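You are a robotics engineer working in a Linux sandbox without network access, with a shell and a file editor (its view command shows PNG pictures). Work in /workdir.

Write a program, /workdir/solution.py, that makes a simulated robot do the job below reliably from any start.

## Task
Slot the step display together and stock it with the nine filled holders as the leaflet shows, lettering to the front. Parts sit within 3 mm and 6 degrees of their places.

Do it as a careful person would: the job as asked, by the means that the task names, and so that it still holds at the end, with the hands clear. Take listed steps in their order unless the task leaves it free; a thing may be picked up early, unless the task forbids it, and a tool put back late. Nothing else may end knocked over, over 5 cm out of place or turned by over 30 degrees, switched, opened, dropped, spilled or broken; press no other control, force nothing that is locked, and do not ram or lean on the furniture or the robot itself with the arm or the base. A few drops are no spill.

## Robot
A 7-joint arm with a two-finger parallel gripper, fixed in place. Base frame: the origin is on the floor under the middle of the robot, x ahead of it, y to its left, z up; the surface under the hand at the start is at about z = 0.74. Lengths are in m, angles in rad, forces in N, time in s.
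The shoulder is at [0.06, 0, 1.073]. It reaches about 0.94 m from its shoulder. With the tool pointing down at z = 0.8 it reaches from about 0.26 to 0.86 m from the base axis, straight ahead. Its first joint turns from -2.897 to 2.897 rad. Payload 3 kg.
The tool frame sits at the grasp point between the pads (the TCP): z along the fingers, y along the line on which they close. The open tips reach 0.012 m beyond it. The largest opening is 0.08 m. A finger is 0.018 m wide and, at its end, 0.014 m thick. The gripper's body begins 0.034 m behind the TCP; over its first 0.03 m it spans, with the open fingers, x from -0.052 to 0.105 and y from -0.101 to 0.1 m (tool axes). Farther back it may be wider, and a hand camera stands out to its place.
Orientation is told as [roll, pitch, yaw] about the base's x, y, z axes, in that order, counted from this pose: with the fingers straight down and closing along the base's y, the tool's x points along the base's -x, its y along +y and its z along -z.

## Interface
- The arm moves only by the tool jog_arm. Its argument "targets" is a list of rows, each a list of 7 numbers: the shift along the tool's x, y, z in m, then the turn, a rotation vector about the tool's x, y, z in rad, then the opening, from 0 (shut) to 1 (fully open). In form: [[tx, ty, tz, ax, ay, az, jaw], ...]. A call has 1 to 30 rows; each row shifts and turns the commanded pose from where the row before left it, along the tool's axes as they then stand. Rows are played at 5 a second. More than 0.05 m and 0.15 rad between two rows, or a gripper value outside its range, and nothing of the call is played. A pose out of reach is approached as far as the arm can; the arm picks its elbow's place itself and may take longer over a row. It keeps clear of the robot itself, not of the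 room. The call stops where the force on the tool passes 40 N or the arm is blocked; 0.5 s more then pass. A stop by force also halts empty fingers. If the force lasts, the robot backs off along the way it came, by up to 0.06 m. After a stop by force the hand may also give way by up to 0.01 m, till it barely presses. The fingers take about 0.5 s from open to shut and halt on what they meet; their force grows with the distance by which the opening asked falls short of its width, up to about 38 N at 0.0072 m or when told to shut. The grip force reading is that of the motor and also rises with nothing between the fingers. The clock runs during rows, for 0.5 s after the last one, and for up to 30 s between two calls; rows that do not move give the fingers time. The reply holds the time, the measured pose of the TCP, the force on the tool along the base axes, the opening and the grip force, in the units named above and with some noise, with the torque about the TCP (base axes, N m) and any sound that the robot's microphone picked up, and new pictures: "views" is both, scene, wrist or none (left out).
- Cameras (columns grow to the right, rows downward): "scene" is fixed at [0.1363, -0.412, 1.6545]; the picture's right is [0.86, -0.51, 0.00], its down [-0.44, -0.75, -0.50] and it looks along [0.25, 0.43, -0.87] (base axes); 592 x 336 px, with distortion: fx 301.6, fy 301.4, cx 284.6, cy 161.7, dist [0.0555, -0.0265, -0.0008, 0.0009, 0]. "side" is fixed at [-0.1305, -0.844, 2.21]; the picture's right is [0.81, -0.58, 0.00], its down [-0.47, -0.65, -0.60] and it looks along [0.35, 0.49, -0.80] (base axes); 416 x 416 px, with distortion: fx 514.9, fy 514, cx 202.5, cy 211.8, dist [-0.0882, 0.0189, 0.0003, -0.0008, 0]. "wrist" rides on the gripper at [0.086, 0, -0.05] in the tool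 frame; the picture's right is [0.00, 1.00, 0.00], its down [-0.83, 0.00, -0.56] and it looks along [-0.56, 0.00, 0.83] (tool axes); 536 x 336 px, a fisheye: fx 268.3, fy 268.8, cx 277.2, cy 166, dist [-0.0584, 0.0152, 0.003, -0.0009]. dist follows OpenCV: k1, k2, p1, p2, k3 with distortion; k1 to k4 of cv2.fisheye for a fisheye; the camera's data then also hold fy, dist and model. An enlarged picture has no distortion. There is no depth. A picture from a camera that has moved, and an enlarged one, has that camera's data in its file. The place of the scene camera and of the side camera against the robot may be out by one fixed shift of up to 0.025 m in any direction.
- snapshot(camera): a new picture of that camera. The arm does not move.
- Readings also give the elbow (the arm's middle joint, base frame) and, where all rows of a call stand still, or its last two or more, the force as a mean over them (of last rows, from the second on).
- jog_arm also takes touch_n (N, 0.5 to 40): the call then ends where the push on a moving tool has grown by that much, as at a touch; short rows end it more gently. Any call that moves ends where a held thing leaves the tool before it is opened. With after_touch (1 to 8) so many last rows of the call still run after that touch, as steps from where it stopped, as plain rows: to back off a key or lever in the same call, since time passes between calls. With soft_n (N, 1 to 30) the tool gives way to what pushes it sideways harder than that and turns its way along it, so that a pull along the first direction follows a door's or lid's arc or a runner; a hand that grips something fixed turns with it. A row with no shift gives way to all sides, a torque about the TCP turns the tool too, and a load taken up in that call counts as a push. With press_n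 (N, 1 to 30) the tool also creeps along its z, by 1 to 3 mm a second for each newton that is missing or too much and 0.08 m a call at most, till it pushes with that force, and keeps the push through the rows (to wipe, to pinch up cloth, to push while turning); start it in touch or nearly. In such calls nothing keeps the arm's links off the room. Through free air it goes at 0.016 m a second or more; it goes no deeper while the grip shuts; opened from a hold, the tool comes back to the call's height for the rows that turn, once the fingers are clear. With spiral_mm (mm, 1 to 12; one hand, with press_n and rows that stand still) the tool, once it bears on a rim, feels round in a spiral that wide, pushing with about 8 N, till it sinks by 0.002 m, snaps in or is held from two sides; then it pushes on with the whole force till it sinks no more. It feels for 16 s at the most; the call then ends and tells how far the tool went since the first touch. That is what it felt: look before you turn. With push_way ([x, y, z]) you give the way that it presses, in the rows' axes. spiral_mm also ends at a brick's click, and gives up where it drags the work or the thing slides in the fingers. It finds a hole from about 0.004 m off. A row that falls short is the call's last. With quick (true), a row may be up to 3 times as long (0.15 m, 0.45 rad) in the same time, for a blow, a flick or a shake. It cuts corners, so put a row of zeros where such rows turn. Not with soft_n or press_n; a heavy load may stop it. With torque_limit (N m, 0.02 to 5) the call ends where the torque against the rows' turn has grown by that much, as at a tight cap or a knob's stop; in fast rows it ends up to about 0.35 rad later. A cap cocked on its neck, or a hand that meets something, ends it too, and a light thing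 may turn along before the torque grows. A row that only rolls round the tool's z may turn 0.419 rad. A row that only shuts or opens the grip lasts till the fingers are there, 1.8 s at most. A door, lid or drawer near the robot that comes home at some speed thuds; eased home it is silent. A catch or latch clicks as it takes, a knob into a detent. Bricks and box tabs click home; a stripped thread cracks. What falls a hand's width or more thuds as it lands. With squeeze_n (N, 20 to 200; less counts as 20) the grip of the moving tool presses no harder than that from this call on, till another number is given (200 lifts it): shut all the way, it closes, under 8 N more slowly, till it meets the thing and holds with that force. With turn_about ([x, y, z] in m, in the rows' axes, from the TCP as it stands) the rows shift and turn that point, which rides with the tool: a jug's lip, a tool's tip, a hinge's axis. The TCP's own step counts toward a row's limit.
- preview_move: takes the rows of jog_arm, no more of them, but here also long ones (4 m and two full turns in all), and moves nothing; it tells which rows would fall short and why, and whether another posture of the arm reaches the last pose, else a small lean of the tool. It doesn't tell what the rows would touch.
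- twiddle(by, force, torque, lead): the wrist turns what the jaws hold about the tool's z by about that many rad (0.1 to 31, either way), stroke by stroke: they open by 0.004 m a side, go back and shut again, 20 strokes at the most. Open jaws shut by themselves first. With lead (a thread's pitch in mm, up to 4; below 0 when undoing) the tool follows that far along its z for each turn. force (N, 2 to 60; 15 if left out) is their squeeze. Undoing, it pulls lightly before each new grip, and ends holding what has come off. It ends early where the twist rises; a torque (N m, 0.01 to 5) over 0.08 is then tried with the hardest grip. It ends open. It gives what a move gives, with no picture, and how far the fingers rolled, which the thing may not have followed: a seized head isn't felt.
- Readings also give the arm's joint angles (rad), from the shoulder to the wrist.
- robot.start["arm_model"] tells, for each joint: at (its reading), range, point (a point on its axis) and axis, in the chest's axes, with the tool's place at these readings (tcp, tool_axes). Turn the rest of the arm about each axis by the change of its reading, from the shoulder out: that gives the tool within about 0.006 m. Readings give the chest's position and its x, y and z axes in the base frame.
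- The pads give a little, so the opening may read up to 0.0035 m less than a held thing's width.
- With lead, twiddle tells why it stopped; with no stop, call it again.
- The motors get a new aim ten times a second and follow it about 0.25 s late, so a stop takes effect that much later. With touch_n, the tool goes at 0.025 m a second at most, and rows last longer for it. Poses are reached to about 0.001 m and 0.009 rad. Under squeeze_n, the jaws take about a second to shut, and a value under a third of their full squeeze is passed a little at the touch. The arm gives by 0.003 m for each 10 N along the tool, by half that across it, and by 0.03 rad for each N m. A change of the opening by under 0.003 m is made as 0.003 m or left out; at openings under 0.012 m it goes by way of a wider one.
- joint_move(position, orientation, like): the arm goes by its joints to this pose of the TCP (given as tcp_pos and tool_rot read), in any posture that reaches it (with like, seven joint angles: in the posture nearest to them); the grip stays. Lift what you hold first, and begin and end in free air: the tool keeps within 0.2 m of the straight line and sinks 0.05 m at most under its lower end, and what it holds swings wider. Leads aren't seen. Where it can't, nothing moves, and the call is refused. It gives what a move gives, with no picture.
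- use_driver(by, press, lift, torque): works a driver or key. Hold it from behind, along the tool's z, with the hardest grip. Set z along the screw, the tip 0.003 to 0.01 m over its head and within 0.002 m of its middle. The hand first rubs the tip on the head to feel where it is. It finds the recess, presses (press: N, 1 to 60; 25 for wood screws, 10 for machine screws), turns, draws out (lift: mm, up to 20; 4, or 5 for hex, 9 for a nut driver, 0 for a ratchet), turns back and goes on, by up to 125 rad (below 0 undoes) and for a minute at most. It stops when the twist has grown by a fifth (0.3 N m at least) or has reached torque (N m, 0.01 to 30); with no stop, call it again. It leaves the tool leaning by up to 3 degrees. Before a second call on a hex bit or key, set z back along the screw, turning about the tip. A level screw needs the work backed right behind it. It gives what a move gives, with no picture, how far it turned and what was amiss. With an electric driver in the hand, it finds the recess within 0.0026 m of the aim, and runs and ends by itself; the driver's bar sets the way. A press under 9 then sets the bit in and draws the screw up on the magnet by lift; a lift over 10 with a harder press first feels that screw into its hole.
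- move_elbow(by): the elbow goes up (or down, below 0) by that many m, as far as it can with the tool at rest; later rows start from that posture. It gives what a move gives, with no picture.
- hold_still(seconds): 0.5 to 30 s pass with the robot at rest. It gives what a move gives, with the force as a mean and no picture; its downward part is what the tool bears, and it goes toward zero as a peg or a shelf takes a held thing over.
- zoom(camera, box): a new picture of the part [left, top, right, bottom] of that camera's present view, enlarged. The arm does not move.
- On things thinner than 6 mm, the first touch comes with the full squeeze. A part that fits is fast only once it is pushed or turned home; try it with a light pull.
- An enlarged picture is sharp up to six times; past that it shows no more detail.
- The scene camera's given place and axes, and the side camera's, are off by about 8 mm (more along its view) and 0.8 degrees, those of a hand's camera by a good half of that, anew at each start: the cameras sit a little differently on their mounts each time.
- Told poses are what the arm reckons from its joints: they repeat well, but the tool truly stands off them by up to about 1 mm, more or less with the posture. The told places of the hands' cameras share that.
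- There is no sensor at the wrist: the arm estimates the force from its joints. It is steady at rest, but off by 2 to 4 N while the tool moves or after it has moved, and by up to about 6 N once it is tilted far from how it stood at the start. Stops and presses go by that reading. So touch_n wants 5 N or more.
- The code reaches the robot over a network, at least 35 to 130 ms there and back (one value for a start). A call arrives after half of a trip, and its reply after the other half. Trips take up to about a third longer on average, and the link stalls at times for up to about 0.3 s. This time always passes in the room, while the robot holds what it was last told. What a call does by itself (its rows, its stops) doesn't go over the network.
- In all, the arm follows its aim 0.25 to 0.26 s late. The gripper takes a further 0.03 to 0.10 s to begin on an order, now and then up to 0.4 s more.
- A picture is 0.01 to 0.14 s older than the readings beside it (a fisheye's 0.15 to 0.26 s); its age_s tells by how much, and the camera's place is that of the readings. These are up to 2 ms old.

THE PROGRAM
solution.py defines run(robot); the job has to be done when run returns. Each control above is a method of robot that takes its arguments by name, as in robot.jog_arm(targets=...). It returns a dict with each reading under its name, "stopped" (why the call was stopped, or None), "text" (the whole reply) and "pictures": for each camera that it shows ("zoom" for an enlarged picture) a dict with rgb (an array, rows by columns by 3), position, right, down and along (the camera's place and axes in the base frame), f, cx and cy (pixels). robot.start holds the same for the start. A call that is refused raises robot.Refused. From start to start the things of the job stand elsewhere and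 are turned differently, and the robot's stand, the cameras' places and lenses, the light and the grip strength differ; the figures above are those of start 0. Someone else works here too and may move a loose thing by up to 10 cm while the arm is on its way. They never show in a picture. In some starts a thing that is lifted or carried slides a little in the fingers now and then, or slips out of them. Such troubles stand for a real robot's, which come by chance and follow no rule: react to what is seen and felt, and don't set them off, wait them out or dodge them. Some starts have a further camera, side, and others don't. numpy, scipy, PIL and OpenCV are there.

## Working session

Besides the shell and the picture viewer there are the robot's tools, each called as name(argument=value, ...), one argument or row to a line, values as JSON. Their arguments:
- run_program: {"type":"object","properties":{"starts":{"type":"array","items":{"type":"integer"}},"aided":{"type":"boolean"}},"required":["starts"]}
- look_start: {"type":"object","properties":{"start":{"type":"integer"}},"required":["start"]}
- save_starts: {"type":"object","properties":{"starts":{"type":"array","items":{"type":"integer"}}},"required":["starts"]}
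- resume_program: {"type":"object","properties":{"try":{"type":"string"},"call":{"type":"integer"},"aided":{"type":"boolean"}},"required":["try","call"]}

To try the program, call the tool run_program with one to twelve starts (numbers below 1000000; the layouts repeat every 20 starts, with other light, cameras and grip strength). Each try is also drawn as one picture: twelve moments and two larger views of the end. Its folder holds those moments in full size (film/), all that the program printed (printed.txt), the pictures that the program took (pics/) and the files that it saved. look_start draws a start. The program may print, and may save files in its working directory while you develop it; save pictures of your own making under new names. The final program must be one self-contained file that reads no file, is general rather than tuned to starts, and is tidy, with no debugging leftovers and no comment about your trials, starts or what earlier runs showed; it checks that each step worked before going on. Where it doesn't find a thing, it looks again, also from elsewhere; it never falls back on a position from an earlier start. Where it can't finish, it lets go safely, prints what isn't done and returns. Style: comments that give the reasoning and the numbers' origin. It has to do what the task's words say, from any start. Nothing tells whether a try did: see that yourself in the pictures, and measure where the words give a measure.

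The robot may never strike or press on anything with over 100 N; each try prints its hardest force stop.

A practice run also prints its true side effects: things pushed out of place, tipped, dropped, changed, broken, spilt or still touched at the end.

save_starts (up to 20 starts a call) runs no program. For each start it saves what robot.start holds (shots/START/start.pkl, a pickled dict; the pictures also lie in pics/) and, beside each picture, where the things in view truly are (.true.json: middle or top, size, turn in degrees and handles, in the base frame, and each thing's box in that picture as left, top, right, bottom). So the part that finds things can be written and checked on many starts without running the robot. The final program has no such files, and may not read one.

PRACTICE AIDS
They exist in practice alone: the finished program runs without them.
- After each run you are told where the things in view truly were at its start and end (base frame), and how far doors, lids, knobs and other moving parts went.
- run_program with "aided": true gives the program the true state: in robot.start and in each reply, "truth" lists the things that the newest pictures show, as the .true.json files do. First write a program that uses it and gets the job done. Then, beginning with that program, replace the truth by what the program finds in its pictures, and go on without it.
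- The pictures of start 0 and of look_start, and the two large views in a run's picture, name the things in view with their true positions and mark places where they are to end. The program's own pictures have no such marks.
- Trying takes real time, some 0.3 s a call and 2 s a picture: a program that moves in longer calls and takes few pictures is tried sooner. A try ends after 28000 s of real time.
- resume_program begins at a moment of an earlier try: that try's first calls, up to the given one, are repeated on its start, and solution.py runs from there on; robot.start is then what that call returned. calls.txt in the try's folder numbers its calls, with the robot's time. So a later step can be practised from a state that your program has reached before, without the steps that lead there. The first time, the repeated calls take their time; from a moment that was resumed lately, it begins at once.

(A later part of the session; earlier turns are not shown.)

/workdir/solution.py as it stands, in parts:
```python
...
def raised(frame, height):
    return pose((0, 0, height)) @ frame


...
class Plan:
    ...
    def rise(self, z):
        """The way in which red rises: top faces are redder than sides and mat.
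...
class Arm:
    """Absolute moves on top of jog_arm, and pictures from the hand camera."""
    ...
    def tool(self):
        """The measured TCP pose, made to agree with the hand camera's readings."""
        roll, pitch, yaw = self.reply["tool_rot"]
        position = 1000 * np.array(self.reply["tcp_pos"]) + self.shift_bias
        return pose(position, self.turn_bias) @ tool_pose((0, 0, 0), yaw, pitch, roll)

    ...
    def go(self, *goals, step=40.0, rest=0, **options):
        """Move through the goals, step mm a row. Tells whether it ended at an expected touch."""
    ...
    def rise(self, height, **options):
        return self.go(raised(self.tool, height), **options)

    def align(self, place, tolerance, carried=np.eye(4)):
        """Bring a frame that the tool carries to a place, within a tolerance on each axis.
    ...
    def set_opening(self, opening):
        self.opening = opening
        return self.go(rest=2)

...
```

```bash
cd /workdir && cat src/h_job.py; cat dev/log.py; cat dev/mk.sh
```

```text
# --------------------------------------------------------------------- job


class Seat:
    """A place in the display, in the base's frame, and what belongs there."""

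    def __init__(self, name, shape, colour, position):
        self.name, self.shape, self.colour, self.pose = name, shape, colour, pose(position)

    def hover(self, grip):
        """Where, from the seat, the part is held for a picture of both.

        A panel would hide its own slot, so it is held beside it, away from
        the camera. A shelf keeps off the next step, which is 1 behind it.
        """
        camera_side = np.sign((inverse(grip) @ MOUNT)[1, 3] + 0.2 * self.pose[1, 3])
        return pose((-8 * (self.shape is SHELF), -14 * camera_side * (self.shape is PANEL),
                     HANDLING[self.shape].depth + 10))

    def takes(self, part):
        return part.shape is self.shape and part.colour == self.colour


def leaflet_steps():
    """The leaflet's steps after the first, which is the base as it lies."""
    tiers = list(zip(("front", "middle", "back"), STEP_X, STEP_Z))
    panels = [Seat(f"{side} side panel", PANEL, "plain", (0, y, 0))
              for side, y in (("right", -PANEL_Y), ("left", PANEL_Y))]
    # Rails go in from the front, so that the palm never hangs over a higher one.
    rails = [Seat(f"{tier} rail", RAIL, colour, (x + NOTCH_X, 0, z))
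             for (tier, x, z), colour in zip(tiers, ("green", "plain", "plain"))]
    # So do the shelves: one that slips then lands on another, not on the bare steps.
    shelves = [Seat(f"{tier} shelf", SHELF, "plain", (x, 0, z + SHELF_THICKNESS)) for tier, x, z in tiers]
    rows = [[Seat(f"{colour} holder ({tier} {side})", HOLDER, colour, (x, y, z + SHELF_THICKNESS - POCKET_DEPTH))
             for side, y in zip(("right", "centre", "left"), POCKET_Y)]
            for (tier, x, z), colour in zip(tiers[::-1], ("yellow", "blue", "pink"))]
    return [panels, rails, shelves, *rows]


class Job(Rescuer):
    def __init__(self, robot):
        super().__init__(robot)
        self.steps = leaflet_steps()
        self.most = 0           # parts that have been home at one time

    def free_seats(self):
        """For each of the leaflet's unfinished steps, the seats still to fill."""
        filled = [part.seat for part in self.seated]
        return [seats for step in self.steps if (seats := [seat for seat in step if seat not in filled])]

    def seats_for(self, part):
        """The seats into which a part may go now."""
        return [seat for seat in self.free_seats()[0] if seat.takes(part)]

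    def to_come(self):
        """The parts that the display still lacks, as they will stand."""
        return [Part(seat.shape, self.base.pose @ seat.pose) for seats in self.free_seats() for seat in seats]

    def measure_seat(self, seat, picture):
        """The seat's pose, from the parts that it is cut into.

        Seat and held part are measured in one picture, so that the errors of
        the arm and of the camera's mount cancel.
        """
        if seat.shape is HOLDER:
            members = [part for part in self.seated if part.shape is SHELF and part.seat.pose[0, 3] == seat.pose[0, 3]]
        else:
            members = [part for part in self.seated if part.shape is PANEL and seat.shape is not PANEL]
            members += [self.base] * (seat.shape is not SHELF)
        found = self.fit_display(members, [picture], (3, 3, 0, 0, 0, 0), (1, 1, 0.3, 0.002, 0.002, 0.003),
                                 self.base.pose @ seat.pose)
        note("  seat", found.support, difference(self.base.pose @ seat.pose, found.pose @ seat.pose) * U)  #D
        if found.support < GLIMPSED:
            raise Setback(f"the place of the {seat.name} isn't seen clearly")
        return found.pose @ seat.pose

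    def sink(self, place, offset):
        """One try at lowering the held part into a place. Tells whether it got there.

        The margins grow with the depth: a rail's height in the fingers is the least sure.
        """
        arm, handling = self.arm, HANDLING[self.held.shape]
        depth = handling.depth
        arm.align(place @ pose((*offset, depth + 2.5)), handling.tolerance, self.grip)
        arm.rise((place - arm.tool @ self.grip)[2, 3] - max(0.7, 0.14 * depth - 0.5), step=1.5, touch_n=TOUCH_N)
        note(" sink", offset, difference(place, arm.tool @ self.grip) * U, arm.reply["force"])  #D
        if (arm.tool @ self.grip - place)[2, 3] > max(2.5, 0.27 * depth):
            return False
        # Caught at one end, a part would have given way in the fingers.
        self.look_at_load(place[:3, 3])
        proud = transform(inverse(place), self.held.corners) - self.held.shape.corners
        note("  proud", proud[:, 2].min(), proud[:, 2].max())  #D
        return proud[:, 2].max() < min(0.45 * depth + 0.5, 8)

    def insert(self, seat):
        handling, hover, nominal = HANDLING[seat.shape], seat.hover(self.grip), self.grip
        # A holder comes in low, from the front and from its free side.
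        beside = [np.sign(seat.pose[1, 3] - part.seat.pose[1, 3]) for part in self.seated
                  if seat.takes(part) and abs(seat.pose[1, 3] - part.seat.pose[1, 3]) < 60]
        entry = pose({HOLDER: (-8, 12 * sum(beside), 0), RAIL: (0, RAIL_ASIDE, 0)}.get(seat.shape, (0, 0, 0))) @ hover
        self.carry(self.base.pose @ seat.pose @ entry @ inverse(self.grip))
        before = self.base.pose @ inverse(self.grip)
        if not self.follow_display([self.look_at_load(self.base.corners)]):
            raise Setback("the display isn't where it was")
        place = self.base.pose @ seat.pose
        if norm(difference(nominal, self.grip)[3:]) > 0.25:
            raise Setback(f"the {seat.shape.name} has swung in the fingers")
        if abs(difference(before, self.base.pose @ inverse(self.grip))).max() > 2:
            self.carry(place @ entry @ inverse(self.grip))
        for attempt, offset in enumerate(handling.offsets):
            self.lower(place @ hover @ inverse(self.grip))
            place = self.measure_seat(seat, self.look_at_load(transform(place, seat.shape.corners)))
            if self.sink(place, offset):
                break
            height = (self.arm.tool @ self.grip - place)[2, 3]
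            if seat.shape is RAIL and attempt > 2 and height < 16:
                # Its notches miss the panels. It stands in theirs, 13 deep, to be seen and taken anew.
                self.lose(self.let_go())
                self.withdraw()
                raise Setback(f"the {seat.name} only goes in half way")
            self.arm.rise(handling.depth + 6 - height, step=6)
        else:
            raise Setback(f"the {seat.name} doesn't go in")
        part = self.let_go()
        part.pose, part.seat = self.base.pose @ seat.pose, seat
        self.withdraw()
        if not self.sits(part, [self.arm.look(part.corners)], place):
            self.lose(part)
            raise Setback(f"the {seat.name} doesn't seem to sit in its place")

    def sits(self, part, pictures, place):
        """Whether a part shows in its place, and no pose well beside that fits clearly better."""
        others = self.without(part)
        home = locate(Part(part.shape, place), pictures, others,
                      (1.6, 1.6, 0, 0, 0, 0), (1, 1, 0.4, 0.004, 0.004, 0.03))
        found = locate(home, pictures, others, (4, 4, 8, 0, 0, 0), (3, 3, 3, 0.05, 0.05, 0.05))
        astray = norm(found.corners - home.corners).max() > 6 and found.support > home.support + 0.1
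        note(" placed", part.shape.name, home.support, found.support, difference(place, home.pose) * U, norm(found.corners - home.corners).max())  #D
        return home.support > GLIMPSED and not astray

    def inspect(self):
        """Check from two sides that the parts which nothing holds down still sit in their places."""
        target = transform(self.base.pose, (0, 0, 90))
        pictures = [self.view(target, 140, 270, heading(self.base.pose) + yaw, 0.1) for yaw in (0.9, -0.9)]
        self.follow_display(pictures)
        kinds = [step[0].shape for step in self.steps if any(part.seat in step for part in self.seated)]
        for part in self.seated:
            # A fallen part may hide one that is in its place.
            shown = sum(len(visible_edges(picture, part, self.parts)[0]) for picture in pictures)
            if part.shape is kinds[-1] and shown > 60 and not self.sits(part, pictures, part.pose):
                self.lose(part)

    def find_lost(self):
        """Look for each lost part where it was last seen, and then all round that."""
        while self.lost:
            last = self.lost[0]
            hints = [self.base.pose @ seat.pose for seat in self.free_seats()[0] if seat.shape is last.shape]
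            finds = []
            for spot in [last.middle, *ring(last.middle, 190)[self.retry % 2::2]]:
                finds.append(self.search(last, hints, spot, 0.35 * (self.retry % 3 - 1)))
                # Any two long edges look much like a rail.
                if finds[-1].support > SEEN + 0.08 * (last.shape is RAIL):
                    break
            part = best(finds)
            if part.support < SEEN:
                self.lost.append(self.lost.pop(0))
                raise Setback(f"a {last.shape.name} is nowhere to be seen")
            self.lost.pop(0)
            for seat in itertools.chain(*self.free_seats()):
                place = self.base.pose @ seat.pose
                if seat.takes(part) and norm(part.corners - transform(place, seat.shape.corners)).max() < 2.5:
                    part.pose, part.seat = place, seat
            self.parts.append(part)

    def take_stock(self):
        if self.mat is None:
            self.find_mat()
        pictures = self.overview(max(self.retry - 1, 0))
        if self.base is None or not (self.follow_display(pictures) or self.loose or self.seated):
            self.find_base(pictures)
        known = self.loose
        self.find_lost()
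        # What has fallen may have pushed other parts, or knocked them over.
        for part in known:
            found = locate(part, pictures, self.parts, (6, 6, 0, 0, 0, 0.06), RESTING)
            note("  still", part.shape.name, found.support, norm(found.corners - part.corners).max())  #D
            if found.support < GLIMPSED:
                self.lose(part)
            else:
                part.pose = found.pose
        if self.seated:
            self.inspect()
        self.find_lost()
        self.survey(pictures)

    def astray(self, part):
        """Whether a loose part lies tipped, or on another, or where the stocked display would shut it in."""
        if part.tilt > 0.05 or any(overlapping(part, other) and other.middle[2] < part.middle[2]
                                   for other in [self.base, *self.loose]):
            return True
        stocking = self.free_seats()[0][0].shape is HOLDER
        return stocking and not self.grasps(part, part.pose, self.without(part) + self.to_come())

    def room_for(self, part):
        """How high a part may be put down and what it must keep clear of: the next to go in may lie anywhere."""
        if part.shape is not HOLDER and self.seats_for(part):
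            return self.floor + 20, []
        return self.floor + RACK_HEIGHT + 1, self.to_come()

    def rescue(self, part, keep_clear=()):
        """Bring a part that lies astray one move nearer to its place. Tells whether a way was found."""
        arm, others, (highest, obstacles) = self.arm, self.without(part), self.room_for(part)
        room = highest, [*obstacles, *keep_clear]
        if part.colour == "green":
            self.face_lettering_forward(part)
        holds = list(itertools.islice(self.holds(part, others), 80))
        # Panels and rails don't stand well alone, so they go straight in if the hand has room there.
        for hold, seat in itertools.product(holds, self.seats_for(part)[:{PANEL: 2, RAIL: 1}.get(part.shape, 0)]):
            grip, width = hold.last
            tools = [self.base.pose @ seat.pose @ place @ inverse(grip) for place in (np.eye(4), seat.hover(grip))]
            if (hold.stands and strain(raised(tools[0], 40)) < 0.9
                    and all(hand_fits(tool, width + SPARE, others, 2) for tool in tools)
                    and arm.reaches(*hold.via, raised(tools[0], 60), tools[0])):
                note("== RESCUE to", seat.name, hold.width, lean(hold.tool), lean(tools[0]))  #D
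                self.take_up(part, hold)
                if lean(inverse(self.grip)) < STEEPEST:
                    self.insert(seat)
                else:       # it has snapped flat between the pads, the wrong way up
                    self.put_down(room)
                return True
        for hold in itertools.islice((hold for hold in holds if arm.reaches(*hold.via)), 12):
            if self.resting_place(part, *hold.last, room, hold.via) is not None:
                note("== RESCUE", part.shape.name, hold.width, hold.stands, lean(hold.tool), hold.tool[2, 1], inverse(hold.grip)[:3, 3])  #D
                self.take_up(part, hold)
                self.put_down(room)
                return True
        note("!! no rescue", part.shape.name, len(holds))  #D
        movable = [other for other in self.loose if other is not part and not self.seats_for(other)]
        return not keep_clear and any(self.rescue(other, [room]) for other, room in self.blockers(part, movable))

    def advance(self, seats):
        """Put one part into one of the seats, or first clear up a part that lies astray."""
        shape = seats[0].shape
        # The nearest go first and so make room; but the right slot is the
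        # easier to reach, so it gets the panel that is harder to.
        wanted = sorted(filter(seats[0].takes, self.loose),
                        key=lambda part: norm(part.middle - self.base.middle), reverse=shape is PANEL)
        for parts in (sorted(filter(self.astray, self.loose), key=lambda part: -part.middle[2]), wanted):
            for part in filter(seats[0].takes, parts):
                place = self.base.pose @ seats[0].pose
                if part.colour == "green" and self.grasps(part, part.pose, self.without(part)):
                    self.face_lettering_forward(part)
                if shape is SHELF and not self.grasps(part, place, self.without(part)):
                    part.pose = part.pose @ HALF_TURN
                for grasp in self.grasps(part, place, self.without(part)):
                    way = [backed_off(part.pose @ grasp, height) for height in (80, 0)]
                    if (self.retry or part.tilt > 0.05) and not self.arm.reaches(*way):
                        continue
                    # A row of holders fills towards the camera, which so sees the free pocket.
                    seat = seats[-1 if shape is HOLDER and (grasp @ MOUNT)[1, 3] < 0 else 0]
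                    note("==", seat.name, self.arm.reply["time_s"])  #D
                    self.pick(part, grasp, HANDLING[shape].width)
                    self.look_at_load()
                    self.lift()
                    return self.insert(seat)
            if any(map(self.rescue, parts)):
                return self.find_lost()
        if seats[0].colour != seats[-1].colour:
            # A name board that has fallen between the other rails goes in after them.
            return self.advance(seats[1:])
        raise Setback(f"no part for the {seats[0].name} is in sight and in reach")

    def build(self):
        while steps := self.free_seats():
            count = len(self.seated)
            # Each part that lies astray may take two moves to clear up.
            for _ in range(14):
                self.advance(steps[0])
                if len(self.seated) > count:
                    break
            else:
                raise Setback(f"the {steps[0][0].name} can't be brought upright")
            if len(self.seated) > self.most:
                self.retry, self.most = 0, len(self.seated)
        self.inspect()
        if self.lost:
            raise Setback("a holder has left its place")

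    def free_hand(self):
        """After a setback: put down what is still held, note where a part has fallen, and draw back."""
        arm = self.arm
        if self.holding() and (arm.wound_up or "out of reach" in arm.reply["text"] and self.retry > 1):
            self.draw_back()
        arm.settle()
        if self.holding():
            self.put_down(self.room_for(self.held))
        elif self.held:
            part, self.held = self.held, None
            part.pose = arm.tool @ self.grip
            self.lose(part)
        self.draw_back()

    def work(self):
        """Go on until it is done, or until six tries in a row have brought no further part home."""
        while self.retry < 9:
            try:
                if self.retry:
                    self.free_hand()
                if self.retry < 7:
                    self.take_stock()
                    self.build()
                return
            except (Setback, self.robot.Refused) as reason:
                print("Setback:", reason)
                note("!! SETBACK", reason)  #D
                self.retry += 1


def run(robot):
    job = Job(robot)
    job.work()
    undone = [seat.name for seats in job.free_seats() for seat in seats]
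    print("Not done: " + ", ".join(undone) if undone else "Done.")


# ---- dev logging
import pickle as _pk, time as _tm, traceback as _tb
U = np.array([1, 1, 1, 1e3, 1e3, 1e3]); _LOG = []; _PICS = []; _FITS = []; _N = [0]
def _f(x):
    if isinstance(x, (float, np.floating)): return '%.2f' % x
    if isinstance(x, (list, tuple, np.ndarray)): return '[' + ' '.join(_f(v) for v in x) + ']'
    return str(x)
def note(*a):
    with open('log.txt', 'a') as f: f.write('c%d p%d f%d ' % (_N[0], len(_PICS) - 1, len(_FITS) - 1) + ' '.join(map(_f, a)) + '\n')
_pic = Arm.picture
def _picture(self, shot):
    p = _pic(self, shot); p.index = len(_PICS); d = dict(p.__dict__)
    d['parts'] = [(o.shape.name, o.pose.copy(), o.colour, o.seat.name if o.seat else None) for o in _JOB[0].parts] if _JOB else []; d['mat'] = _JOB[0].mat if _JOB else None
    d['joints'] = self.reply.get('joint angles'); d['rgb'] = cv2.imencode('.png', p.rgb)[1].tobytes(); _PICS.append(d); return p
Arm.picture = _picture
_loc = locate
def locate(part, pictures, others, span, spread, pivot=None):
    r = _loc(part, pictures, others, span, spread, pivot)
    _FITS.append(dict(shape=part.shape.name, custom=None if part.shape in (BASE, RAIL, SHELF, PANEL, HOLDER) else dict(part.shape.__dict__), start=part.pose.copy(), pics=[p.index for p in pictures], others=[(o.shape.name, o.pose.copy()) for o in others if o is not part],
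                      span=span, spread=spread, pivot=pivot, pose=r.pose.copy(), support=r.support))
    return r
class _Robot:
    def __init__(s, r): s.r = r; s.start = r.start; s.Refused = r.Refused
    def __getattr__(s, n):
        def call(**k):
            _N[0] += 1; t = _tm.time(); o = getattr(s.r, n)(**k); _T[n] = _T.get(n, 0) + _tm.time() - t
            extra = {e: str(o[e])[:110] for e in set(o) - set(s.start) if not any(w in e for w in ('mean force', 'taken', 'joints allow', 'times; it', 'stopped in', 'stops so far', 'every row', 'would fall'))}
            if extra: note('!!', extra)
            if o.get('sound') or (o.get('stopped') and 'as much as was asked' not in str(o['stopped'])): note('!!', n, str(o.get('stopped'))[:130])
            if o.get('truth'): _TRUTH.append((len(_PICS), o['truth']))
            return o
        return call
_JOB = []; _ji = Job.__init__
def _init(self, robot): _ji(self, robot); _JOB.append(self)
Job.__init__ = _init
_TRUTH = []; _T = {}; _KEYS = set()
_run = run
def run(robot):
    t = _tm.time()
    try: _run(_Robot(robot))
    except Exception: note(_tb.format_exc()); print(_tb.format_exc()[-600:])
    note('real time', _tm.time() - t, _T)
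    _pk.dump((_PICS, _FITS, _TRUTH), open('log.pkl', 'wb'))
#!/bin/bash
# usage: mk.sh [dev suffix files]
cd /workdir; cat src/*.py "$@" > solution.py; python3 -m py_compile solution.py
```

```bash
cd /workdir && cat > dev/ends.py <<'E'
import cv2,glob,numpy as np,sys
def pics(s,run='032'):
    d=f'/workdir/runs/{run}_start{s}'
    calls=[l.split() for l in open(d+'/calls.txt')]
    ns=[int(c[0]) for c in calls if c[0].isdigit() and c[-1] in('zoom','snapshot')]
    fs=sorted([f for f in glob.glob(d+'/pics/*.png') if not f.split('/')[-1].startswith('000')],key=lambda s:int(s.split('/')[-1].split('_')[0]))
    print(s,len(ns),len(fs))
    return dict(zip(ns,fs))
ims=[]
for s,ns in ((31000,(264,269,280)),(31112,(230,233,237)),(31516,(291,295,299))):
  P=pics(s)
  for n in ns:
    f=P[n]; print(f)
    im=cv2.imread(f)[::-1,::-1]
    im=cv2.resize(im,(540,400),interpolation=cv2.INTER_AREA)
    im=(255*(im/255.)**.7).astype(np.uint8).copy()
    cv2.putText(im,f'{s} {n}',(5,20),0,.7,(0,255,255),2)
    ims.append(im)
cv2.imwrite('/workdir/dev/o.png',np.vstack([np.hstack(ims[i:i+3]) for i in (0,3,6)]))
E
python3 dev/ends.py
```

```text
31000 139 139
/workdir/runs/032_start31000/pics/299_zoom.png
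/workdir/runs/032_start31000/pics/304_zoom.png
/workdir/runs/032_start31000/pics/316_zoom.png
31112 137 137
/workdir/runs/032_start31112/pics/264_zoom.png
/workdir/runs/032_start31112/pics/267_zoom.png
/workdir/runs/032_start31112/pics/272_zoom.png
31516 190 190
/workdir/runs/032_start31516/pics/326_zoom.png
/workdir/runs/032_start31516/pics/330_zoom.png
/workdir/runs/032_start31516/pics/335_zoom.png
```

View /workdir/dev/o.png

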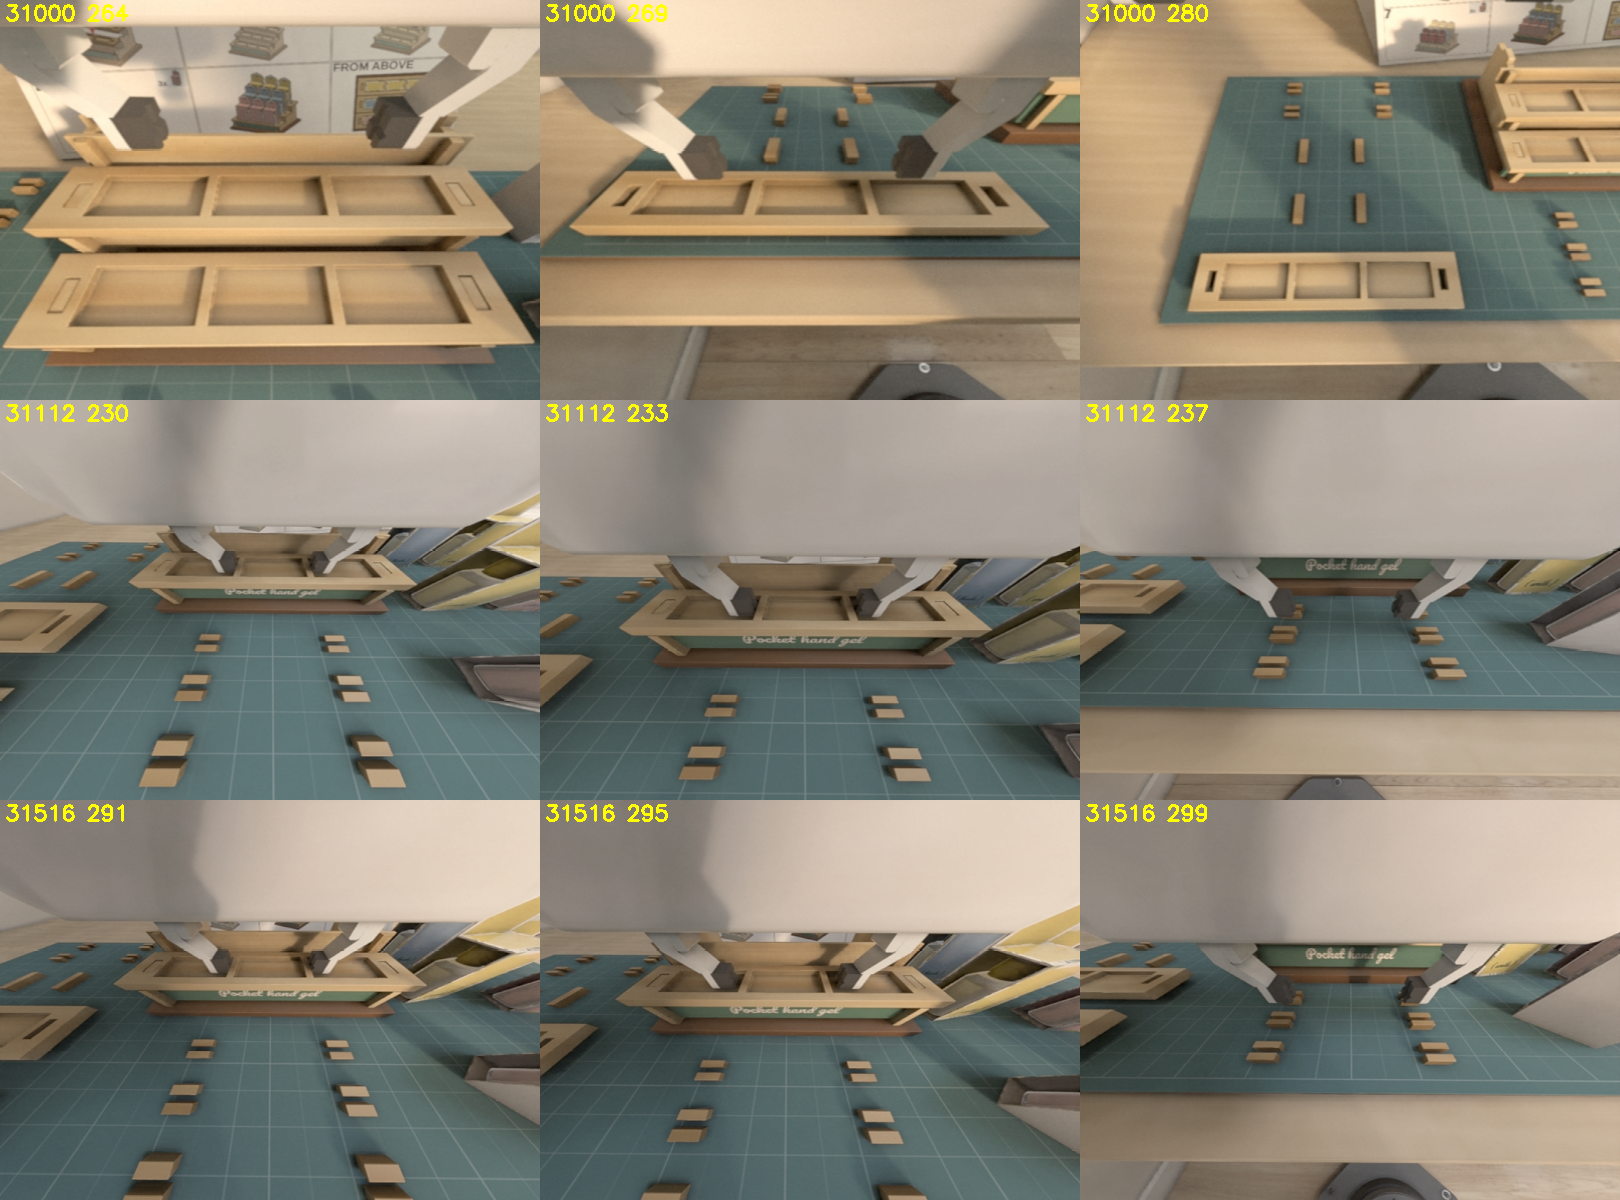

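```bash
cd /workdir && grep -n "POCKET_DEPTH\b.*=\|SHELF_THICKNESS.*=" src/*.py | head; grep -n -A22 "def hand_boxes" src/*.py | cut -d- -f3- | head -40; grep -n -B1 -A14 "^SHELF = " src/b_shapes.py; for f in runs/0[12]*_start*/log.txt runs/03*_start*/log.txt; do grep -H -B3 "!! .*passed its limit" $f | grep -v SETBACK | cut -c1-170; done | tail -90
```

```text
src/b_shapes.py:13:POCKET_DEPTH = 4.5
src/b_shapes.py:14:SHELF_THICKNESS = 9.0
src/b_shapes.py:227:def hand_boxes(gap):
    """Finger tips, finger roots and palm in the tool frame."""
    half = gap / 2
    fingers = [block for side in (-1, 1) for block in (
        box((-9, 9), (side * half, side * (half + 14)), (-9, 12)),
        box((-10, 10), (side * (half + 6), side * (half + 21)), (-20, -6)),
        box((-11, 11), (side * (half + 10), side * (half + 28)), (-34, -20)))]
    return np.array(fingers + [box((-22, 22), (-101, 101), (-100, -34))])


161-             chamfered=lambda point, axis: axis == 0 and abs(point[1]) < 104)
162:SHELF = Shape("shelf", carve([box((-27, 27), (-106, 106), (-SHELF_THICKNESS, 0))],
163-                             end_slots(20.7, (-SHELF_THICKNESS, 0))
164-                             + [box((-17.5, 17.5), around(y, 53), (-POCKET_DEPTH, 0))
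165-                                for y in POCKET_Y]), True)
166-PANEL, HOLDER = panel_shape(), holder_shape()
167-# Panels and rails come standing between small blocks, shelves lying on battens.
168-RACKS = {PANEL: Shape("panel rack", [box(around(x, 16), around(y, 6), (0, RACK_HEIGHT))
169-                                     for x in (-52, 52) for y in (-6.3, 6.3)], True),
170-         RAIL: Shape("rail rack", [box(around(x, 6), around(y, 16), (0, RACK_HEIGHT))
171-                                   for x in (-5.3, 5.3) for y in (-52, 52)], True),
172-         SHELF: Shape("battens", [box((-18, 18), around(y, 8), (0, RACK_HEIGHT)) for y in (-29, 29)], True)}
173-MAT = Shape("mat", [box(*(around(0, side) for side in MAT_SIZE), (-6, 0))], True)
174-# In the mat's frame: the leaflet leans back by 30 degrees somewhere behind the mat.
175-LEAFLET = Shape("leaflet", [box((187 + z / 2, 400), (-280, 280), (z, z + 10)) for z in range(0, 260, 10)], False)
176-
--
runs/013_start3/log.txt-c308 p55 f160    align [-1.85 -0.48 -2.95 -12.04 4.81 1.39]
runs/013_start3/log.txt-c309 p55 f160    align [-0.84 -0.02 -2.15 -16.04 4.79 3.40]
runs/013_start3/log.txt-c310 p55 f160    align [-0.32 -0.11 -2.66 -7.02 2.86 3.39]
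runs/013_start3/log.txt:c311 p55 f160 !! jog_arm None stopped in row 3: the force on the tool passed its limit at 40 N (the readings are from after the stop); the command
runs/014_start7/log.txt-c206 p44 f134   grip 0.79 [3.44 -0.15 4.21 5.08 -410.38 3.65] 61.90
runs/014_start7/log.txt-c206 p44 f135   seat 0.57 [0.24 0.05 0.00 -0.13 -0.11 2.72]
runs/014_start7/log.txt-c206 p44 f135   SLID
runs/014_start7/log.txt:c207 p44 f135 !! jog_arm stopped in row 10: the force on the tool passed its limit at 45 N (the readings are from after the stop); the commanded p
runs/017_start5309/log.txt-c180 p45 f193    align [-0.20 -0.64 0.37 -1.93 -2.83 -6.81]
runs/017_start5309/log.txt-c181 p45 f193    align [-0.83 0.13 -0.04 0.07 -2.83 -6.81]
runs/017_start5309/log.txt-c182 p45 f193  down [0.37 -0.22 0.27 0.06 -0.83 -4.81] [-1.10 -1.00 3.40]
runs/017_start5309/log.txt:c183 p45 f193 !! jog_arm stopped in row 1: the force on the tool passed its limit at 40 N (the readings are from after the stop); the commanded
runs/020_start2/log.txt-c1064 p316 f910  TRUE [[name board [-199.26 -310.65 24.35] 0] [notched rail [-148.26 -259.65 24.35] 0]]
runs/020_start2/log.txt-c1072 p320 f920   fallen [0.46 0.45 0.44 0.42 0.42 0.41 0.39 0.39 0.38 0.38] [0.46 0.36 0.51 0.52 0.34 0.33 0.50 0.59 0.63 0.38]
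runs/020_start2/log.txt-c1072 p320 f923  SEARCH rail plain 0.64 [407.55 -149.98 -61.87] [0.05 -0.04 1.00] [792.00 624.95 694.70]
runs/020_start2/log.txt:c1074 p321 f923 !! jog_arm stopped in row 5: the force on the tool passed its limit at 40 N (the readings are from after the stop); the commanded 
runs/021_start1/log.txt-c79 p22 f96 !! {'every row is in reach': ''}
runs/021_start1/log.txt-c79 p22 f96    preview every row is in reach
runs/021_start1/log.txt-c79 p22 f96 == DRAG 35 0 0
runs/021_start1/log.txt:c82 p22 f96 !! jog_arm stopped in row 7: the force on the tool passed its limit at 40 N (the readings are from after the stop); the commanded pose
runs/021_start10/log.txt-c47 p14 f54  down [0.85 0.32 0.20 1.62 2.34 0.84] [0.30 1.70 3.60]
runs/021_start10/log.txt-c48 p14 f54  shut 3.60 44.90 [1.20 1.20 2.70]
runs/021_start10/log.txt-c49 p14 f54   carry 12 53.32
runs/021_start10/log.txt:c52 p14 f54 !! jog_arm stopped in row 2: the force on the tool passed its limit at 40 N (the readings are from after the stop); the commanded pos
runs/021_start13/log.txt-c47 p14 f55  down [-0.14 0.57 -0.43 -3.78 2.58 6.85] [1.50 0.30 -0.40]
runs/021_start13/log.txt-c48 p14 f55  shut 3.40 38.30 [1.10 -0.50 -0.60]
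runs/021_start13/log.txt-c49 p14 f55   carry 12 52.95
runs/021_start13/log.txt:c52 p14 f55 !! jog_arm stopped in row 2: the force on the tool passed its limit at 40 N (the readings are from after the stop); the commanded pos
runs/021_start2/log.txt-c79 p22 f97 !! {'every row is in reach': ''}
runs/021_start2/log.txt-c79 p22 f97    preview every row is in reach
runs/021_start2/log.txt-c79 p22 f97 == DRAG 35 0 0
runs/021_start2/log.txt:c82 p22 f97 !! jog_arm stopped in row 12: the force on the tool passed its limit at 40 N (the readings are from after the stop); the commanded pos
runs/021_start4/log.txt-c80 p22 f92 !! {'every row is in reach': ''}
runs/021_start4/log.txt-c80 p22 f92    preview every row is in reach
runs/021_start4/log.txt-c80 p22 f92 == DRAG 35 0 0
runs/021_start4/log.txt:c83 p22 f92 !! jog_arm stopped in row 4: the force on the tool passed its limit at 40 N (the readings are from after the stop); the commanded pose
runs/021_start7/log.txt-c79 p22 f113 !! {'every row is in reach': ''}
runs/021_start7/log.txt-c79 p22 f113    preview every row is in reach
runs/021_start7/log.txt-c79 p22 f113 == DRAG 35 0 0
runs/021_start7/log.txt:c82 p22 f113 !! jog_arm stopped in row 10: the force on the tool passed its limit at 40 N (the readings are from after the stop); the commanded po
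runs/023_start9718/log.txt-c208 p44 f204    align [0.59 -0.03 9.53 0.63 9.52 -7.31]
runs/023_start9718/log.txt-c209 p44 f204    align [0.33 -0.74 -0.46 -4.31 -0.47 1.69]
runs/023_start9718/log.txt-c210 p44 f204    align [-0.22 0.12 0.23 -4.31 -0.47 1.69]
runs/023_start9718/log.txt:c211 p44 f204 !! jog_arm stopped in row 7: the force on the tool passed its limit at 40 N (the readings are from after the stop); the commanded
--
runs/023_start9718/log.txt-c215 p45 f205    align [-0.37 -0.19 10.10 3.75 1.39 2.23]
runs/023_start9718/log.txt-c216 p45 f205    align [0.04 0.26 0.70 3.75 1.39 2.23]
runs/023_start9718/log.txt-c217 p45 f205  down [0.10 0.03 -0.17 -0.25 1.39 2.23] [0.20 0.00 3.80]
runs/023_start9718/log.txt:c218 p45 f205 !! jog_arm stopped in row 1: the force on the tool passed its limit at 40 N (the readings are from after the stop); the commanded
runs/028_start2/log.txt:c9 p0 f-1 !! jog_arm stopped in row 5: the force on the tool passed its limit at 40 N (the readings are from after the stop); the commanded pose i
runs/029_start2/log.txt:c39 p0 f-1 !! jog_arm stopped in row 7: the force on the tool passed its limit at 40 N (the readings are from after the stop); the commanded pose 
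runs/030_start71/log.txt-c183 p46 f206    align [0.86 -0.90 10.14 -0.39 -2.08 -1.09]
runs/030_start71/log.txt-c184 p46 f206    align [-0.39 0.35 -0.06 6.61 1.92 -0.09]
runs/030_start71/log.txt-c185 p46 f206  down [0.24 0.24 -0.07 5.61 1.92 -2.09] [0.10 2.50 1.10]
runs/030_start71/log.txt:c186 p46 f206 !! jog_arm stopped in row 1: the force on the tool passed its limit at 40 N (the readings are from after the stop); the commanded p
runs/030_start80/log.txt-c495 p119 f497    align [-0.09 0.54 -0.50 2.40 -4.96 -3.81]
runs/030_start80/log.txt-c496 p119 f497    align [-0.30 -0.16 0.18 1.53 -4.95 -2.01]
runs/030_start80/log.txt-c497 p119 f497  down [0.09 0.18 0.28 2.40 -4.96 -3.81] [-1.70 -3.90 -1.10]
runs/030_start80/log.txt:c498 p119 f497 !! jog_arm stopped in row 1: the force on the tool passed its limit at 40 N (the readings are from after the stop); the commanded 
runs/031_start66/log.txt-c189 p46 f182    align [-2.92 -0.52 9.79 2.03 5.42 0.63]
runs/031_start66/log.txt-c190 p46 f182    align [-0.25 0.32 0.26 2.03 5.42 0.63]
runs/031_start66/log.txt-c191 p46 f182  down [-0.31 0.01 -0.02 -4.38 0.43 -1.32] [-2.30 1.60 -1.60]
runs/031_start66/log.txt:c192 p46 f182 !! jog_arm stopped in row 1: the force on the tool passed its limit at 40 N (the readings are from after the stop); the commanded p
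--
runs/031_start66/log.txt-c379 p95 f333    align [0.88 0.06 10.60 -2.02 2.26 0.89]
runs/031_start66/log.txt-c380 p95 f333    align [-0.13 -0.89 -0.41 -2.02 2.26 0.89]
runs/031_start66/log.txt-c381 p95 f333    align [0.50 0.31 0.50 -2.02 2.26 0.89]
runs/031_start66/log.txt:c382 p95 f333 !! jog_arm stopped in row 4: the force on the tool passed its limit at 40 N (the readings are from after the stop); the commanded p
runs/031_start70/log.txt-c286 p70 f279   carry 22 106.42
runs/031_start70/log.txt-c288 p70 f279    align [-0.17 0.04 0.15 -1.67 0.44 3.29]
runs/031_start70/log.txt-c289 p70 f279  laid -25 [-207.47 -23.44 1.41] [0.17 0.04 -1.92 3.68 1.56 -3.29]
runs/031_start70/log.txt:c290 p70 f279 !! jog_arm stopped in row 1: the force on the tool passed its limit at 40 N (the readings are from after the stop); the commanded p
runs/031_start71/log.txt-c340 p94 f530  laid -25 [-206.99 70.62 5.30] [-0.64 0.65 -2.53 -8.53 0.54 -5.90]
runs/031_start71/log.txt-c342 p94 f530    align [-69.82 3.83 3.26 8.66 -0.08 0.00]
runs/031_start71/log.txt-c343 p94 f530    align [-0.45 0.02 -0.17 8.66 -0.08 0.00]
runs/031_start71/log.txt:c351 p95 f530 !! jog_arm stopped in row 1: the force on the tool passed its limit at 40 N (the readings are from after the stop); the commanded p
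runs/031_start73/log.txt-c204 p49 f176    align [-0.77 -0.24 -7.12 1.68 2.97 1.31]
runs/031_start73/log.txt-c205 p49 f176    align [-0.12 0.10 -5.27 -5.29 7.00 3.31]
runs/031_start73/log.txt-c206 p49 f176    align [-0.47 -0.95 -5.62 2.70 10.97 -3.72]
runs/031_start73/log.txt:c207 p49 f176 !! jog_arm stopped in row 3: the force on the tool passed its limit at 40 N (the readings are from after the stop); the commanded p
--
runs/031_start73/log.txt-c347 p87 f307    align [-1.06 0.48 10.13 -2.57 -0.59 4.23]
runs/031_start73/log.txt-c348 p87 f307    align [-0.06 0.33 -0.07 -2.57 -0.59 4.23]
runs/031_start73/log.txt-c349 p87 f307  down [0.22 -0.19 0.46 -2.57 -0.59 4.23] [0.50 2.50 1.80]
runs/031_start73/log.txt:c350 p87 f307 !! jog_arm stopped in row 1: the force on the tool passed its limit at 40 N (the readings are from after the stop); the commanded p
runs/031_start80/log.txt-c391 p91 f349    preview every row is in reach
runs/031_start80/log.txt-c391 p91 f349   carry 18 83.67
runs/031_start80/log.txt-c393 p91 f349    align [-0.04 -0.08 -0.37 -2.31 -5.20 1.54]
runs/031_start80/log.txt:c394 p91 f349 !! jog_arm stopped in row 4: the force on the tool passed its limit at 40 N (the readings are from after the stop); the commanded p
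```

```bash
cd /workdir && cp solution.py dev/solution_v6.py && cat > dev/exp9.py <<'E'


def run(robot):
    arm = Arm(robot)
    def show(tag):
        r = arm.reply
        print(tag, 'z %.2f' % arm.tool[2, 3], 'gap %.1f' % arm.gap, 'F', r['force'], 'ff', r['finger_force'], (r['stopped'] or '')[:70])
    def op(w):
        try:
            arm.set_opening(w)
            return 0
        except Setback as e:
            show('   STOP at opening %s' % w)
            return 1
    show('start')
    t0 = arm.tool
    op(66); show('66'); op(75); show('75')
    arm.align(raised(t0, 3), (0.5, 0.5, 0.3, .01, .01, .01)); arm.reply = robot.hold_still(seconds=0.5); show('up')
    for i in range(6):
        try: arm.rise(-1.05, step=1.1, rest=2)
        except Setback: show('STOP')
        show(' down')
    for h in (1.5, 1.0, 0.5, 0.0, -0.5, -1.0):
        arm.go(raised(t0, 5), step=3)
        try: arm.align(raised(t0, h), (0.5, 0.5, 0.15, .01, .01, .01))
        except Setback: show('STOP align')
        show('height %.1f' % h)
        n = 0
        for k in range(5):
            n += op(0)
            if k == 0: show('  shut')
            n += op(66) + op(75)
            if n: break
        show('  stops %d after %d' % (n, k + 1))
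E
dev/mk.sh dev/log.py dev/exp9.py; echo ok
```

```text
ok
```

resume_program(
  try="032_start31112",
  call=230,
)

```text
start 31112: the program ran to its end; ended at 560 s after 129 calls; force stops 1, the hardest at 40 N; side effects: none; picture: runs/033_start31112/film.png
truly, at the start (base frame, m): stepped side panel middle [0.305, 0.653, 0.797], turned -135.0 degrees; stepped side panel middle [0.337, 0.684, 0.797], turned -135.0 degrees; name board middle [0.324, 0.301, 0.759], turned -45.0 degrees; pocket shelf middle [0.14, 0.496, 0.758], turned -45.0 degrees; filled gift holder middle [0.605, 0.212, 0.804], turned -47.0 degrees; filled gift holder middle [0.468, 0.211, 0.804], turned 121.0 degrees; filled gift holder middle [0.733, 0.224, 0.804], turned -33.0 degrees; notched rail middle [0.349, 0.327, 0.759], turned -45.0 degrees; pocket shelf middle [0.197, 0.553, 0.758], turned -45.0 degrees; filled gift holder middle [0.592, 0.083, 0.804], turned -51.0 degrees; filled gift holder middle [0.617, 0.34, 0.804], turned -44.0 degrees; filled gift holder middle [0.534, 0.141, 0.804], turned -37.0 degrees; notched rail middle [0.375, 0.352, 0.759], turned -45.0 degrees; pocket shelf middle [0.253, 0.61, 0.758], turned -45.0 degrees; filled gift holder middle [0.663, 0.154, 0.804], turned -55.0 degrees; filled gift holder middle [0.675, 0.282, 0.804], turned -48.0 degrees
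truly, at the end (base frame, m): stepped side panel middle [0.401, 0.51, 0.801], turned -45.0 degrees; stepped side panel middle [0.533, 0.379, 0.801], turned -45.0 degrees; name board middle [0.414, 0.391, 0.775], turned -45.0 degrees; pocket shelf middle [0.14, 0.496, 0.758], turned -45.0 degrees; filled gift holder middle [0.605, 0.212, 0.804], turned -47.0 degrees; filled gift holder middle [0.468, 0.211, 0.804], turned 121.0 degrees; filled gift holder middle [0.733, 0.224, 0.804], turned -33.0 degrees; notched rail middle [0.493, 0.471, 0.831], turned -45.0 degrees; pocket shelf middle [0.197, 0.553, 0.758], turned -45.0 degrees; filled gift holder middle [0.592, 0.083, 0.804], turned -51.0 degrees; filled gift holder middle [0.617, 0.34, 0.804], turned -44.0 degrees; filled gift holder middle [0.534, 0.141, 0.804], turned -37.0 degrees; notched rail middle [0.453, 0.431, 0.803], turned -45.0 degrees; pocket shelf middle [0.427, 0.405, 0.792], turned -45.0 degrees; filled gift holder middle [0.663, 0.154, 0.804], turned -55.0 degrees; filled gift holder middle [0.675, 0.282, 0.804], turned -48.0 degrees
start z 804.26 gap 62.2 F [2.3, 2.1, 2.8] ff 27.9 
   STOP at opening 66 z 803.16 gap 66.2 F [2.2, 1.9, 0.3] ff 0.1 stopped in row 2: the force on the tool passed its limit at 40 N (the 
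66 z 803.16 gap 66.2 F [2.2, 1.9, 0.3] ff 0.1 stopped in row 2: the force on the tool passed its limit at 40 N (the 
75 z 803.16 gap 75.1 F [1.8, 1.9, 0.5] ff 0.0 
up z 807.46 gap 75.1 F [1.0, 0.4, 0.7] ff 0.1 
 down z 806.46 gap 75.1 F [1.4, -0.1, 1.1] ff 0.1 
 down z 805.36 gap 75.1 F [1.0, 0.2, 1.5] ff 0.1 
 down z 804.36 gap 75.1 F [0.9, 0.0, 1.3] ff 0.1 
 down z 803.36 gap 75.1 F [0.5, 0.3, 1.3] ff 0.1 
 down z 803.06 gap 75.1 F [0.3, 0.5, 3.4] ff 0.0 
 down z 803.06 gap 75.1 F [-0.5, -0.4, 6.4] ff 0.1 
height 1.5 z 805.76 gap 75.1 F [1.0, 0.2, -0.1] ff 0.0 
  shut z 805.56 gap 62.2 F [1.0, 0.3, 0.0] ff 28.0 
  stops 0 after 5 z 805.56 gap 75.1 F [1.1, 0.2, 0.1] ff 0.0 
height 1.0 z 805.26 gap 75.1 F [0.7, 0.6, 0.5] ff 0.1 
  shut z 805.46 gap 62.2 F [0.8, 0.6, 0.8] ff 27.7 
  stops 0 after 5 z 805.36 gap 75.1 F [0.5, 0.7, 0.8] ff 0.1 
height 0.5 z 804.66 gap 75.1 F [0.7, 0.5, -0.9] ff 0.0 
  shut z 804.66 gap 62.2 F [0.4, 0.1, -0.5] ff 28.1 
  stops 0 after 5 z 804.66 gap 75.1 F [0.4, 0.0, -0.5] ff 0.1 
height 0.0 z 804.36 gap 75.1 F [1.4, -1.0, 0.9] ff 0.0 
  shut z 804.46 gap 62.2 F [1.2, -0.8, 0.9] ff 28.4 
  stops 0 after 5 z 804.16 gap 75.1 F [1.3, -0.9, 1.0] ff 0.1 
height -0.5 z 803.86 gap 75.1 F [1.2, 0.2, -0.3] ff 0.1 
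  shut z 803.66 gap 62.2 F [1.3, 0.2, -0.3] ff 28.3 
  stops 0 after 5 z 803.56 gap 75.1 F [1.0, 0.2, -0.2] ff 0.0 
height -1.0 z 803.36 gap 75.1 F [-0.2, 1.0, 0.7] ff 0.0 
  shut z 803.46 gap 62.2 F [0.0, 0.9, 0.2] ff 28.4 
  stops 0 after 5 z 803.36 gap 75.1 F [0.1, 0.8, 0.0] ff 0.1
```

```bash
cd /workdir && for x in "017_start5309 c182" "023_start9718 c217" "030_start71 c185" "030_start80 c497" "031_start66 c191" "031_start66 c381" "031_start73 c349"; do set -- $x; echo "$1 $2: $(awk -v c=$2 '/==/{l=$0} $1==c{print l; exit}' runs/$1/log.txt)"; done; sed -n 183,188p runs/030_start71/calls.txt; cat > dev/exp9.py <<'E'


def run(robot):
    arm = Arm(robot)
    def show(tag):
        r = arm.reply
        print(tag, 'z %.2f' % arm.tool[2, 3], 'gap %.1f' % arm.gap, 'F', r['force'], 'ff', r['finger_force'], (r['stopped'] or '')[:18])
    def op(w):
        try:
            arm.set_opening(w)
            return 0
        except Setback as e:
            show('   STOP at opening %s' % w)
            return 1
    show('start')
    t0 = arm.tool
    op(0); show('0'); op(66); op(75); show('75')
    arm.align(raised(t0, 2), (0.5, 0.5, 0.3, .01, .01, .01)); show('up')
    for i in range(4):
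        try: arm.rise(-1.05, step=1.1, rest=2)
        except Setback: show('STOP')
        show(' down')
    t0 = arm.tool
    for h in (1.2, 0.8, 0.4, 0.1, 0.8):
        arm.go(raised(t0, 5), step=3)
        try: arm.align(raised(t0, h + 2.4), (0.5, 0.5, 0.15, .01, .01, .01)); arm.rise(-2.4, step=1.21)
        except Setback: show('STOP align')
        show('height %.1f' % h)
        n = 0
        for k in range(5):
            n += op(0)
            n += op(66) + op(75)
            if n: break
        show('  stops %d after %d' % (n, k + 1))
E
dev/mk.sh dev/log.py dev/exp9.py; echo ok
```

```text
017_start5309 c182: c175 p44 f192 == back shelf 294.30
023_start9718 c217: 
030_start71 c185: c178 p45 f205 == RESCUE to front rail 26 0.00 0.00
030_start80 c497: c484 p118 f496 == RESCUE to front rail 4 0.45 0.45
031_start66 c191: c184 p45 f181 == RESCUE to front rail 4 0.30 0.30
031_start66 c381: c374 p94 f332 == RESCUE to front rail 26 0.01 0.00
031_start73 c349: c342 p86 f306 == RESCUE to middle rail 26 0.00 0.00
183 361.1 s zoom
184 362.4 s jog_arm
185 364.2 s jog_arm
186 365.1 s jog_arm
187 366.2 s hold_still
188 366.3 s zoom
ok
```

resume_program(
  try="030_start71",
  call=185,
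)

```text
start 71: the program ran to its end; ended at 503 s after 114 calls; force stops 0; side effects: none; picture: runs/034_start71/film.png
truly, at the start (base frame, m): stepped side panel middle [0.34, 0.688, 0.797], turned -135.0 degrees; stepped side panel middle [0.372, 0.72, 0.797], turned -135.0 degrees; name board middle [0.359, 0.337, 0.759], turned -45.0 degrees; pocket shelf middle [0.175, 0.532, 0.758], turned -45.0 degrees; filled gift holder middle [0.64, 0.247, 0.804], turned -47.0 degrees; filled gift holder middle [0.511, 0.234, 0.804], turned -40.0 degrees; filled gift holder middle [0.769, 0.26, 0.804], turned -33.0 degrees; notched rail middle [0.385, 0.362, 0.759], turned -45.0 degrees; pocket shelf middle [0.232, 0.588, 0.758], turned -45.0 degrees; filled gift holder middle [0.627, 0.118, 0.804], turned -51.0 degrees; filled gift holder middle [0.653, 0.376, 0.804], turned -44.0 degrees; filled gift holder middle [0.576, 0.182, 0.804], turned 17.0 degrees; notched rail middle [0.41, 0.387, 0.759], turned -45.0 degrees; pocket shelf middle [0.289, 0.645, 0.758], turned -45.0 degrees; filled gift holder middle [0.698, 0.189, 0.804], turned -55.0 degrees; filled gift holder middle [0.718, 0.328, 0.804], turned -27.0 degrees
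truly, at the end (base frame, m): stepped side panel middle [0.437, 0.546, 0.801], turned -45.0 degrees; stepped side panel middle [0.569, 0.414, 0.801], turned -45.0 degrees; name board middle [0.401, 0.432, 0.748], turned -46.0 degrees; pocket shelf middle [0.175, 0.532, 0.758], turned -45.0 degrees; filled gift holder middle [0.64, 0.247, 0.804], turned -47.0 degrees; filled gift holder middle [0.511, 0.234, 0.804], turned -40.0 degrees; filled gift holder middle [0.769, 0.26, 0.804], turned -33.0 degrees; notched rail middle [0.385, 0.362, 0.759], turned -45.0 degrees; pocket shelf middle [0.232, 0.588, 0.758], turned -45.0 degrees; filled gift holder middle [0.627, 0.118, 0.804], turned -51.0 degrees; filled gift holder middle [0.653, 0.376, 0.804], turned -44.0 degrees; filled gift holder middle [0.576, 0.182, 0.804], turned 17.0 degrees; notched rail middle [0.41, 0.388, 0.759], turned -45.0 degrees; pocket shelf middle [0.289, 0.645, 0.758], turned -45.0 degrees; filled gift holder middle [0.698, 0.189, 0.804], turned -55.0 degrees; filled gift holder middle [0.718, 0.328, 0.804], turned -27.0 degrees
start z 760.75 gap 37.1 F [0.2, 2.4, 1.1] ff 0.0 
0 z 760.65 gap 3.6 F [-0.4, 2.4, 1.3] ff 34.2 
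75 z 760.65 gap 74.9 F [-0.3, 2.4, 1.4] ff 0.0 
up z 762.75 gap 74.9 F [0.2, 2.1, 0.1] ff 0.0 
 down z 761.65 gap 74.9 F [-0.5, 2.5, 1.1] ff 0.1 
 down z 760.85 gap 74.9 F [-1.6, 3.0, 1.7] ff 0.0 
 down z 759.75 gap 74.9 F [-0.5, 3.6, 0.8] ff 0.0 
 down z 758.85 gap 74.9 F [0.7, 3.1, 0.8] ff 0.0 
height 1.2 z 760.15 gap 74.9 F [0.0, 2.1, 0.9] ff 0.0 
  stops 0 after 5 z 759.85 gap 74.9 F [0.0, 2.0, 0.6] ff 0.1 
height 0.8 z 759.45 gap 74.9 F [1.6, 1.8, 0.4] ff 0.1 
  stops 0 after 5 z 759.35 gap 75.2 F [1.7, 1.4, 0.2] ff 0.0 
height 0.4 z 759.35 gap 75.2 F [1.1, 2.4, 0.7] ff 0.0 
  stops 0 after 5 z 759.15 gap 74.9 F [0.2, 1.4, 0.5] ff 0.1 
height 0.1 z 759.05 gap 74.9 F [0.2, 1.6, 2.8] ff 0.1 
  stops 0 after 5 z 758.75 gap 74.9 F [-0.9, 1.7, 0.3] ff 0.0 
height 0.8 z 759.25 gap 74.9 F [0.0, 2.0, -0.3] ff 0.1 
  stops 0 after 5 z 759.15 gap 74.9 F [-0.2, 2.3, -0.4] ff 0.1
```

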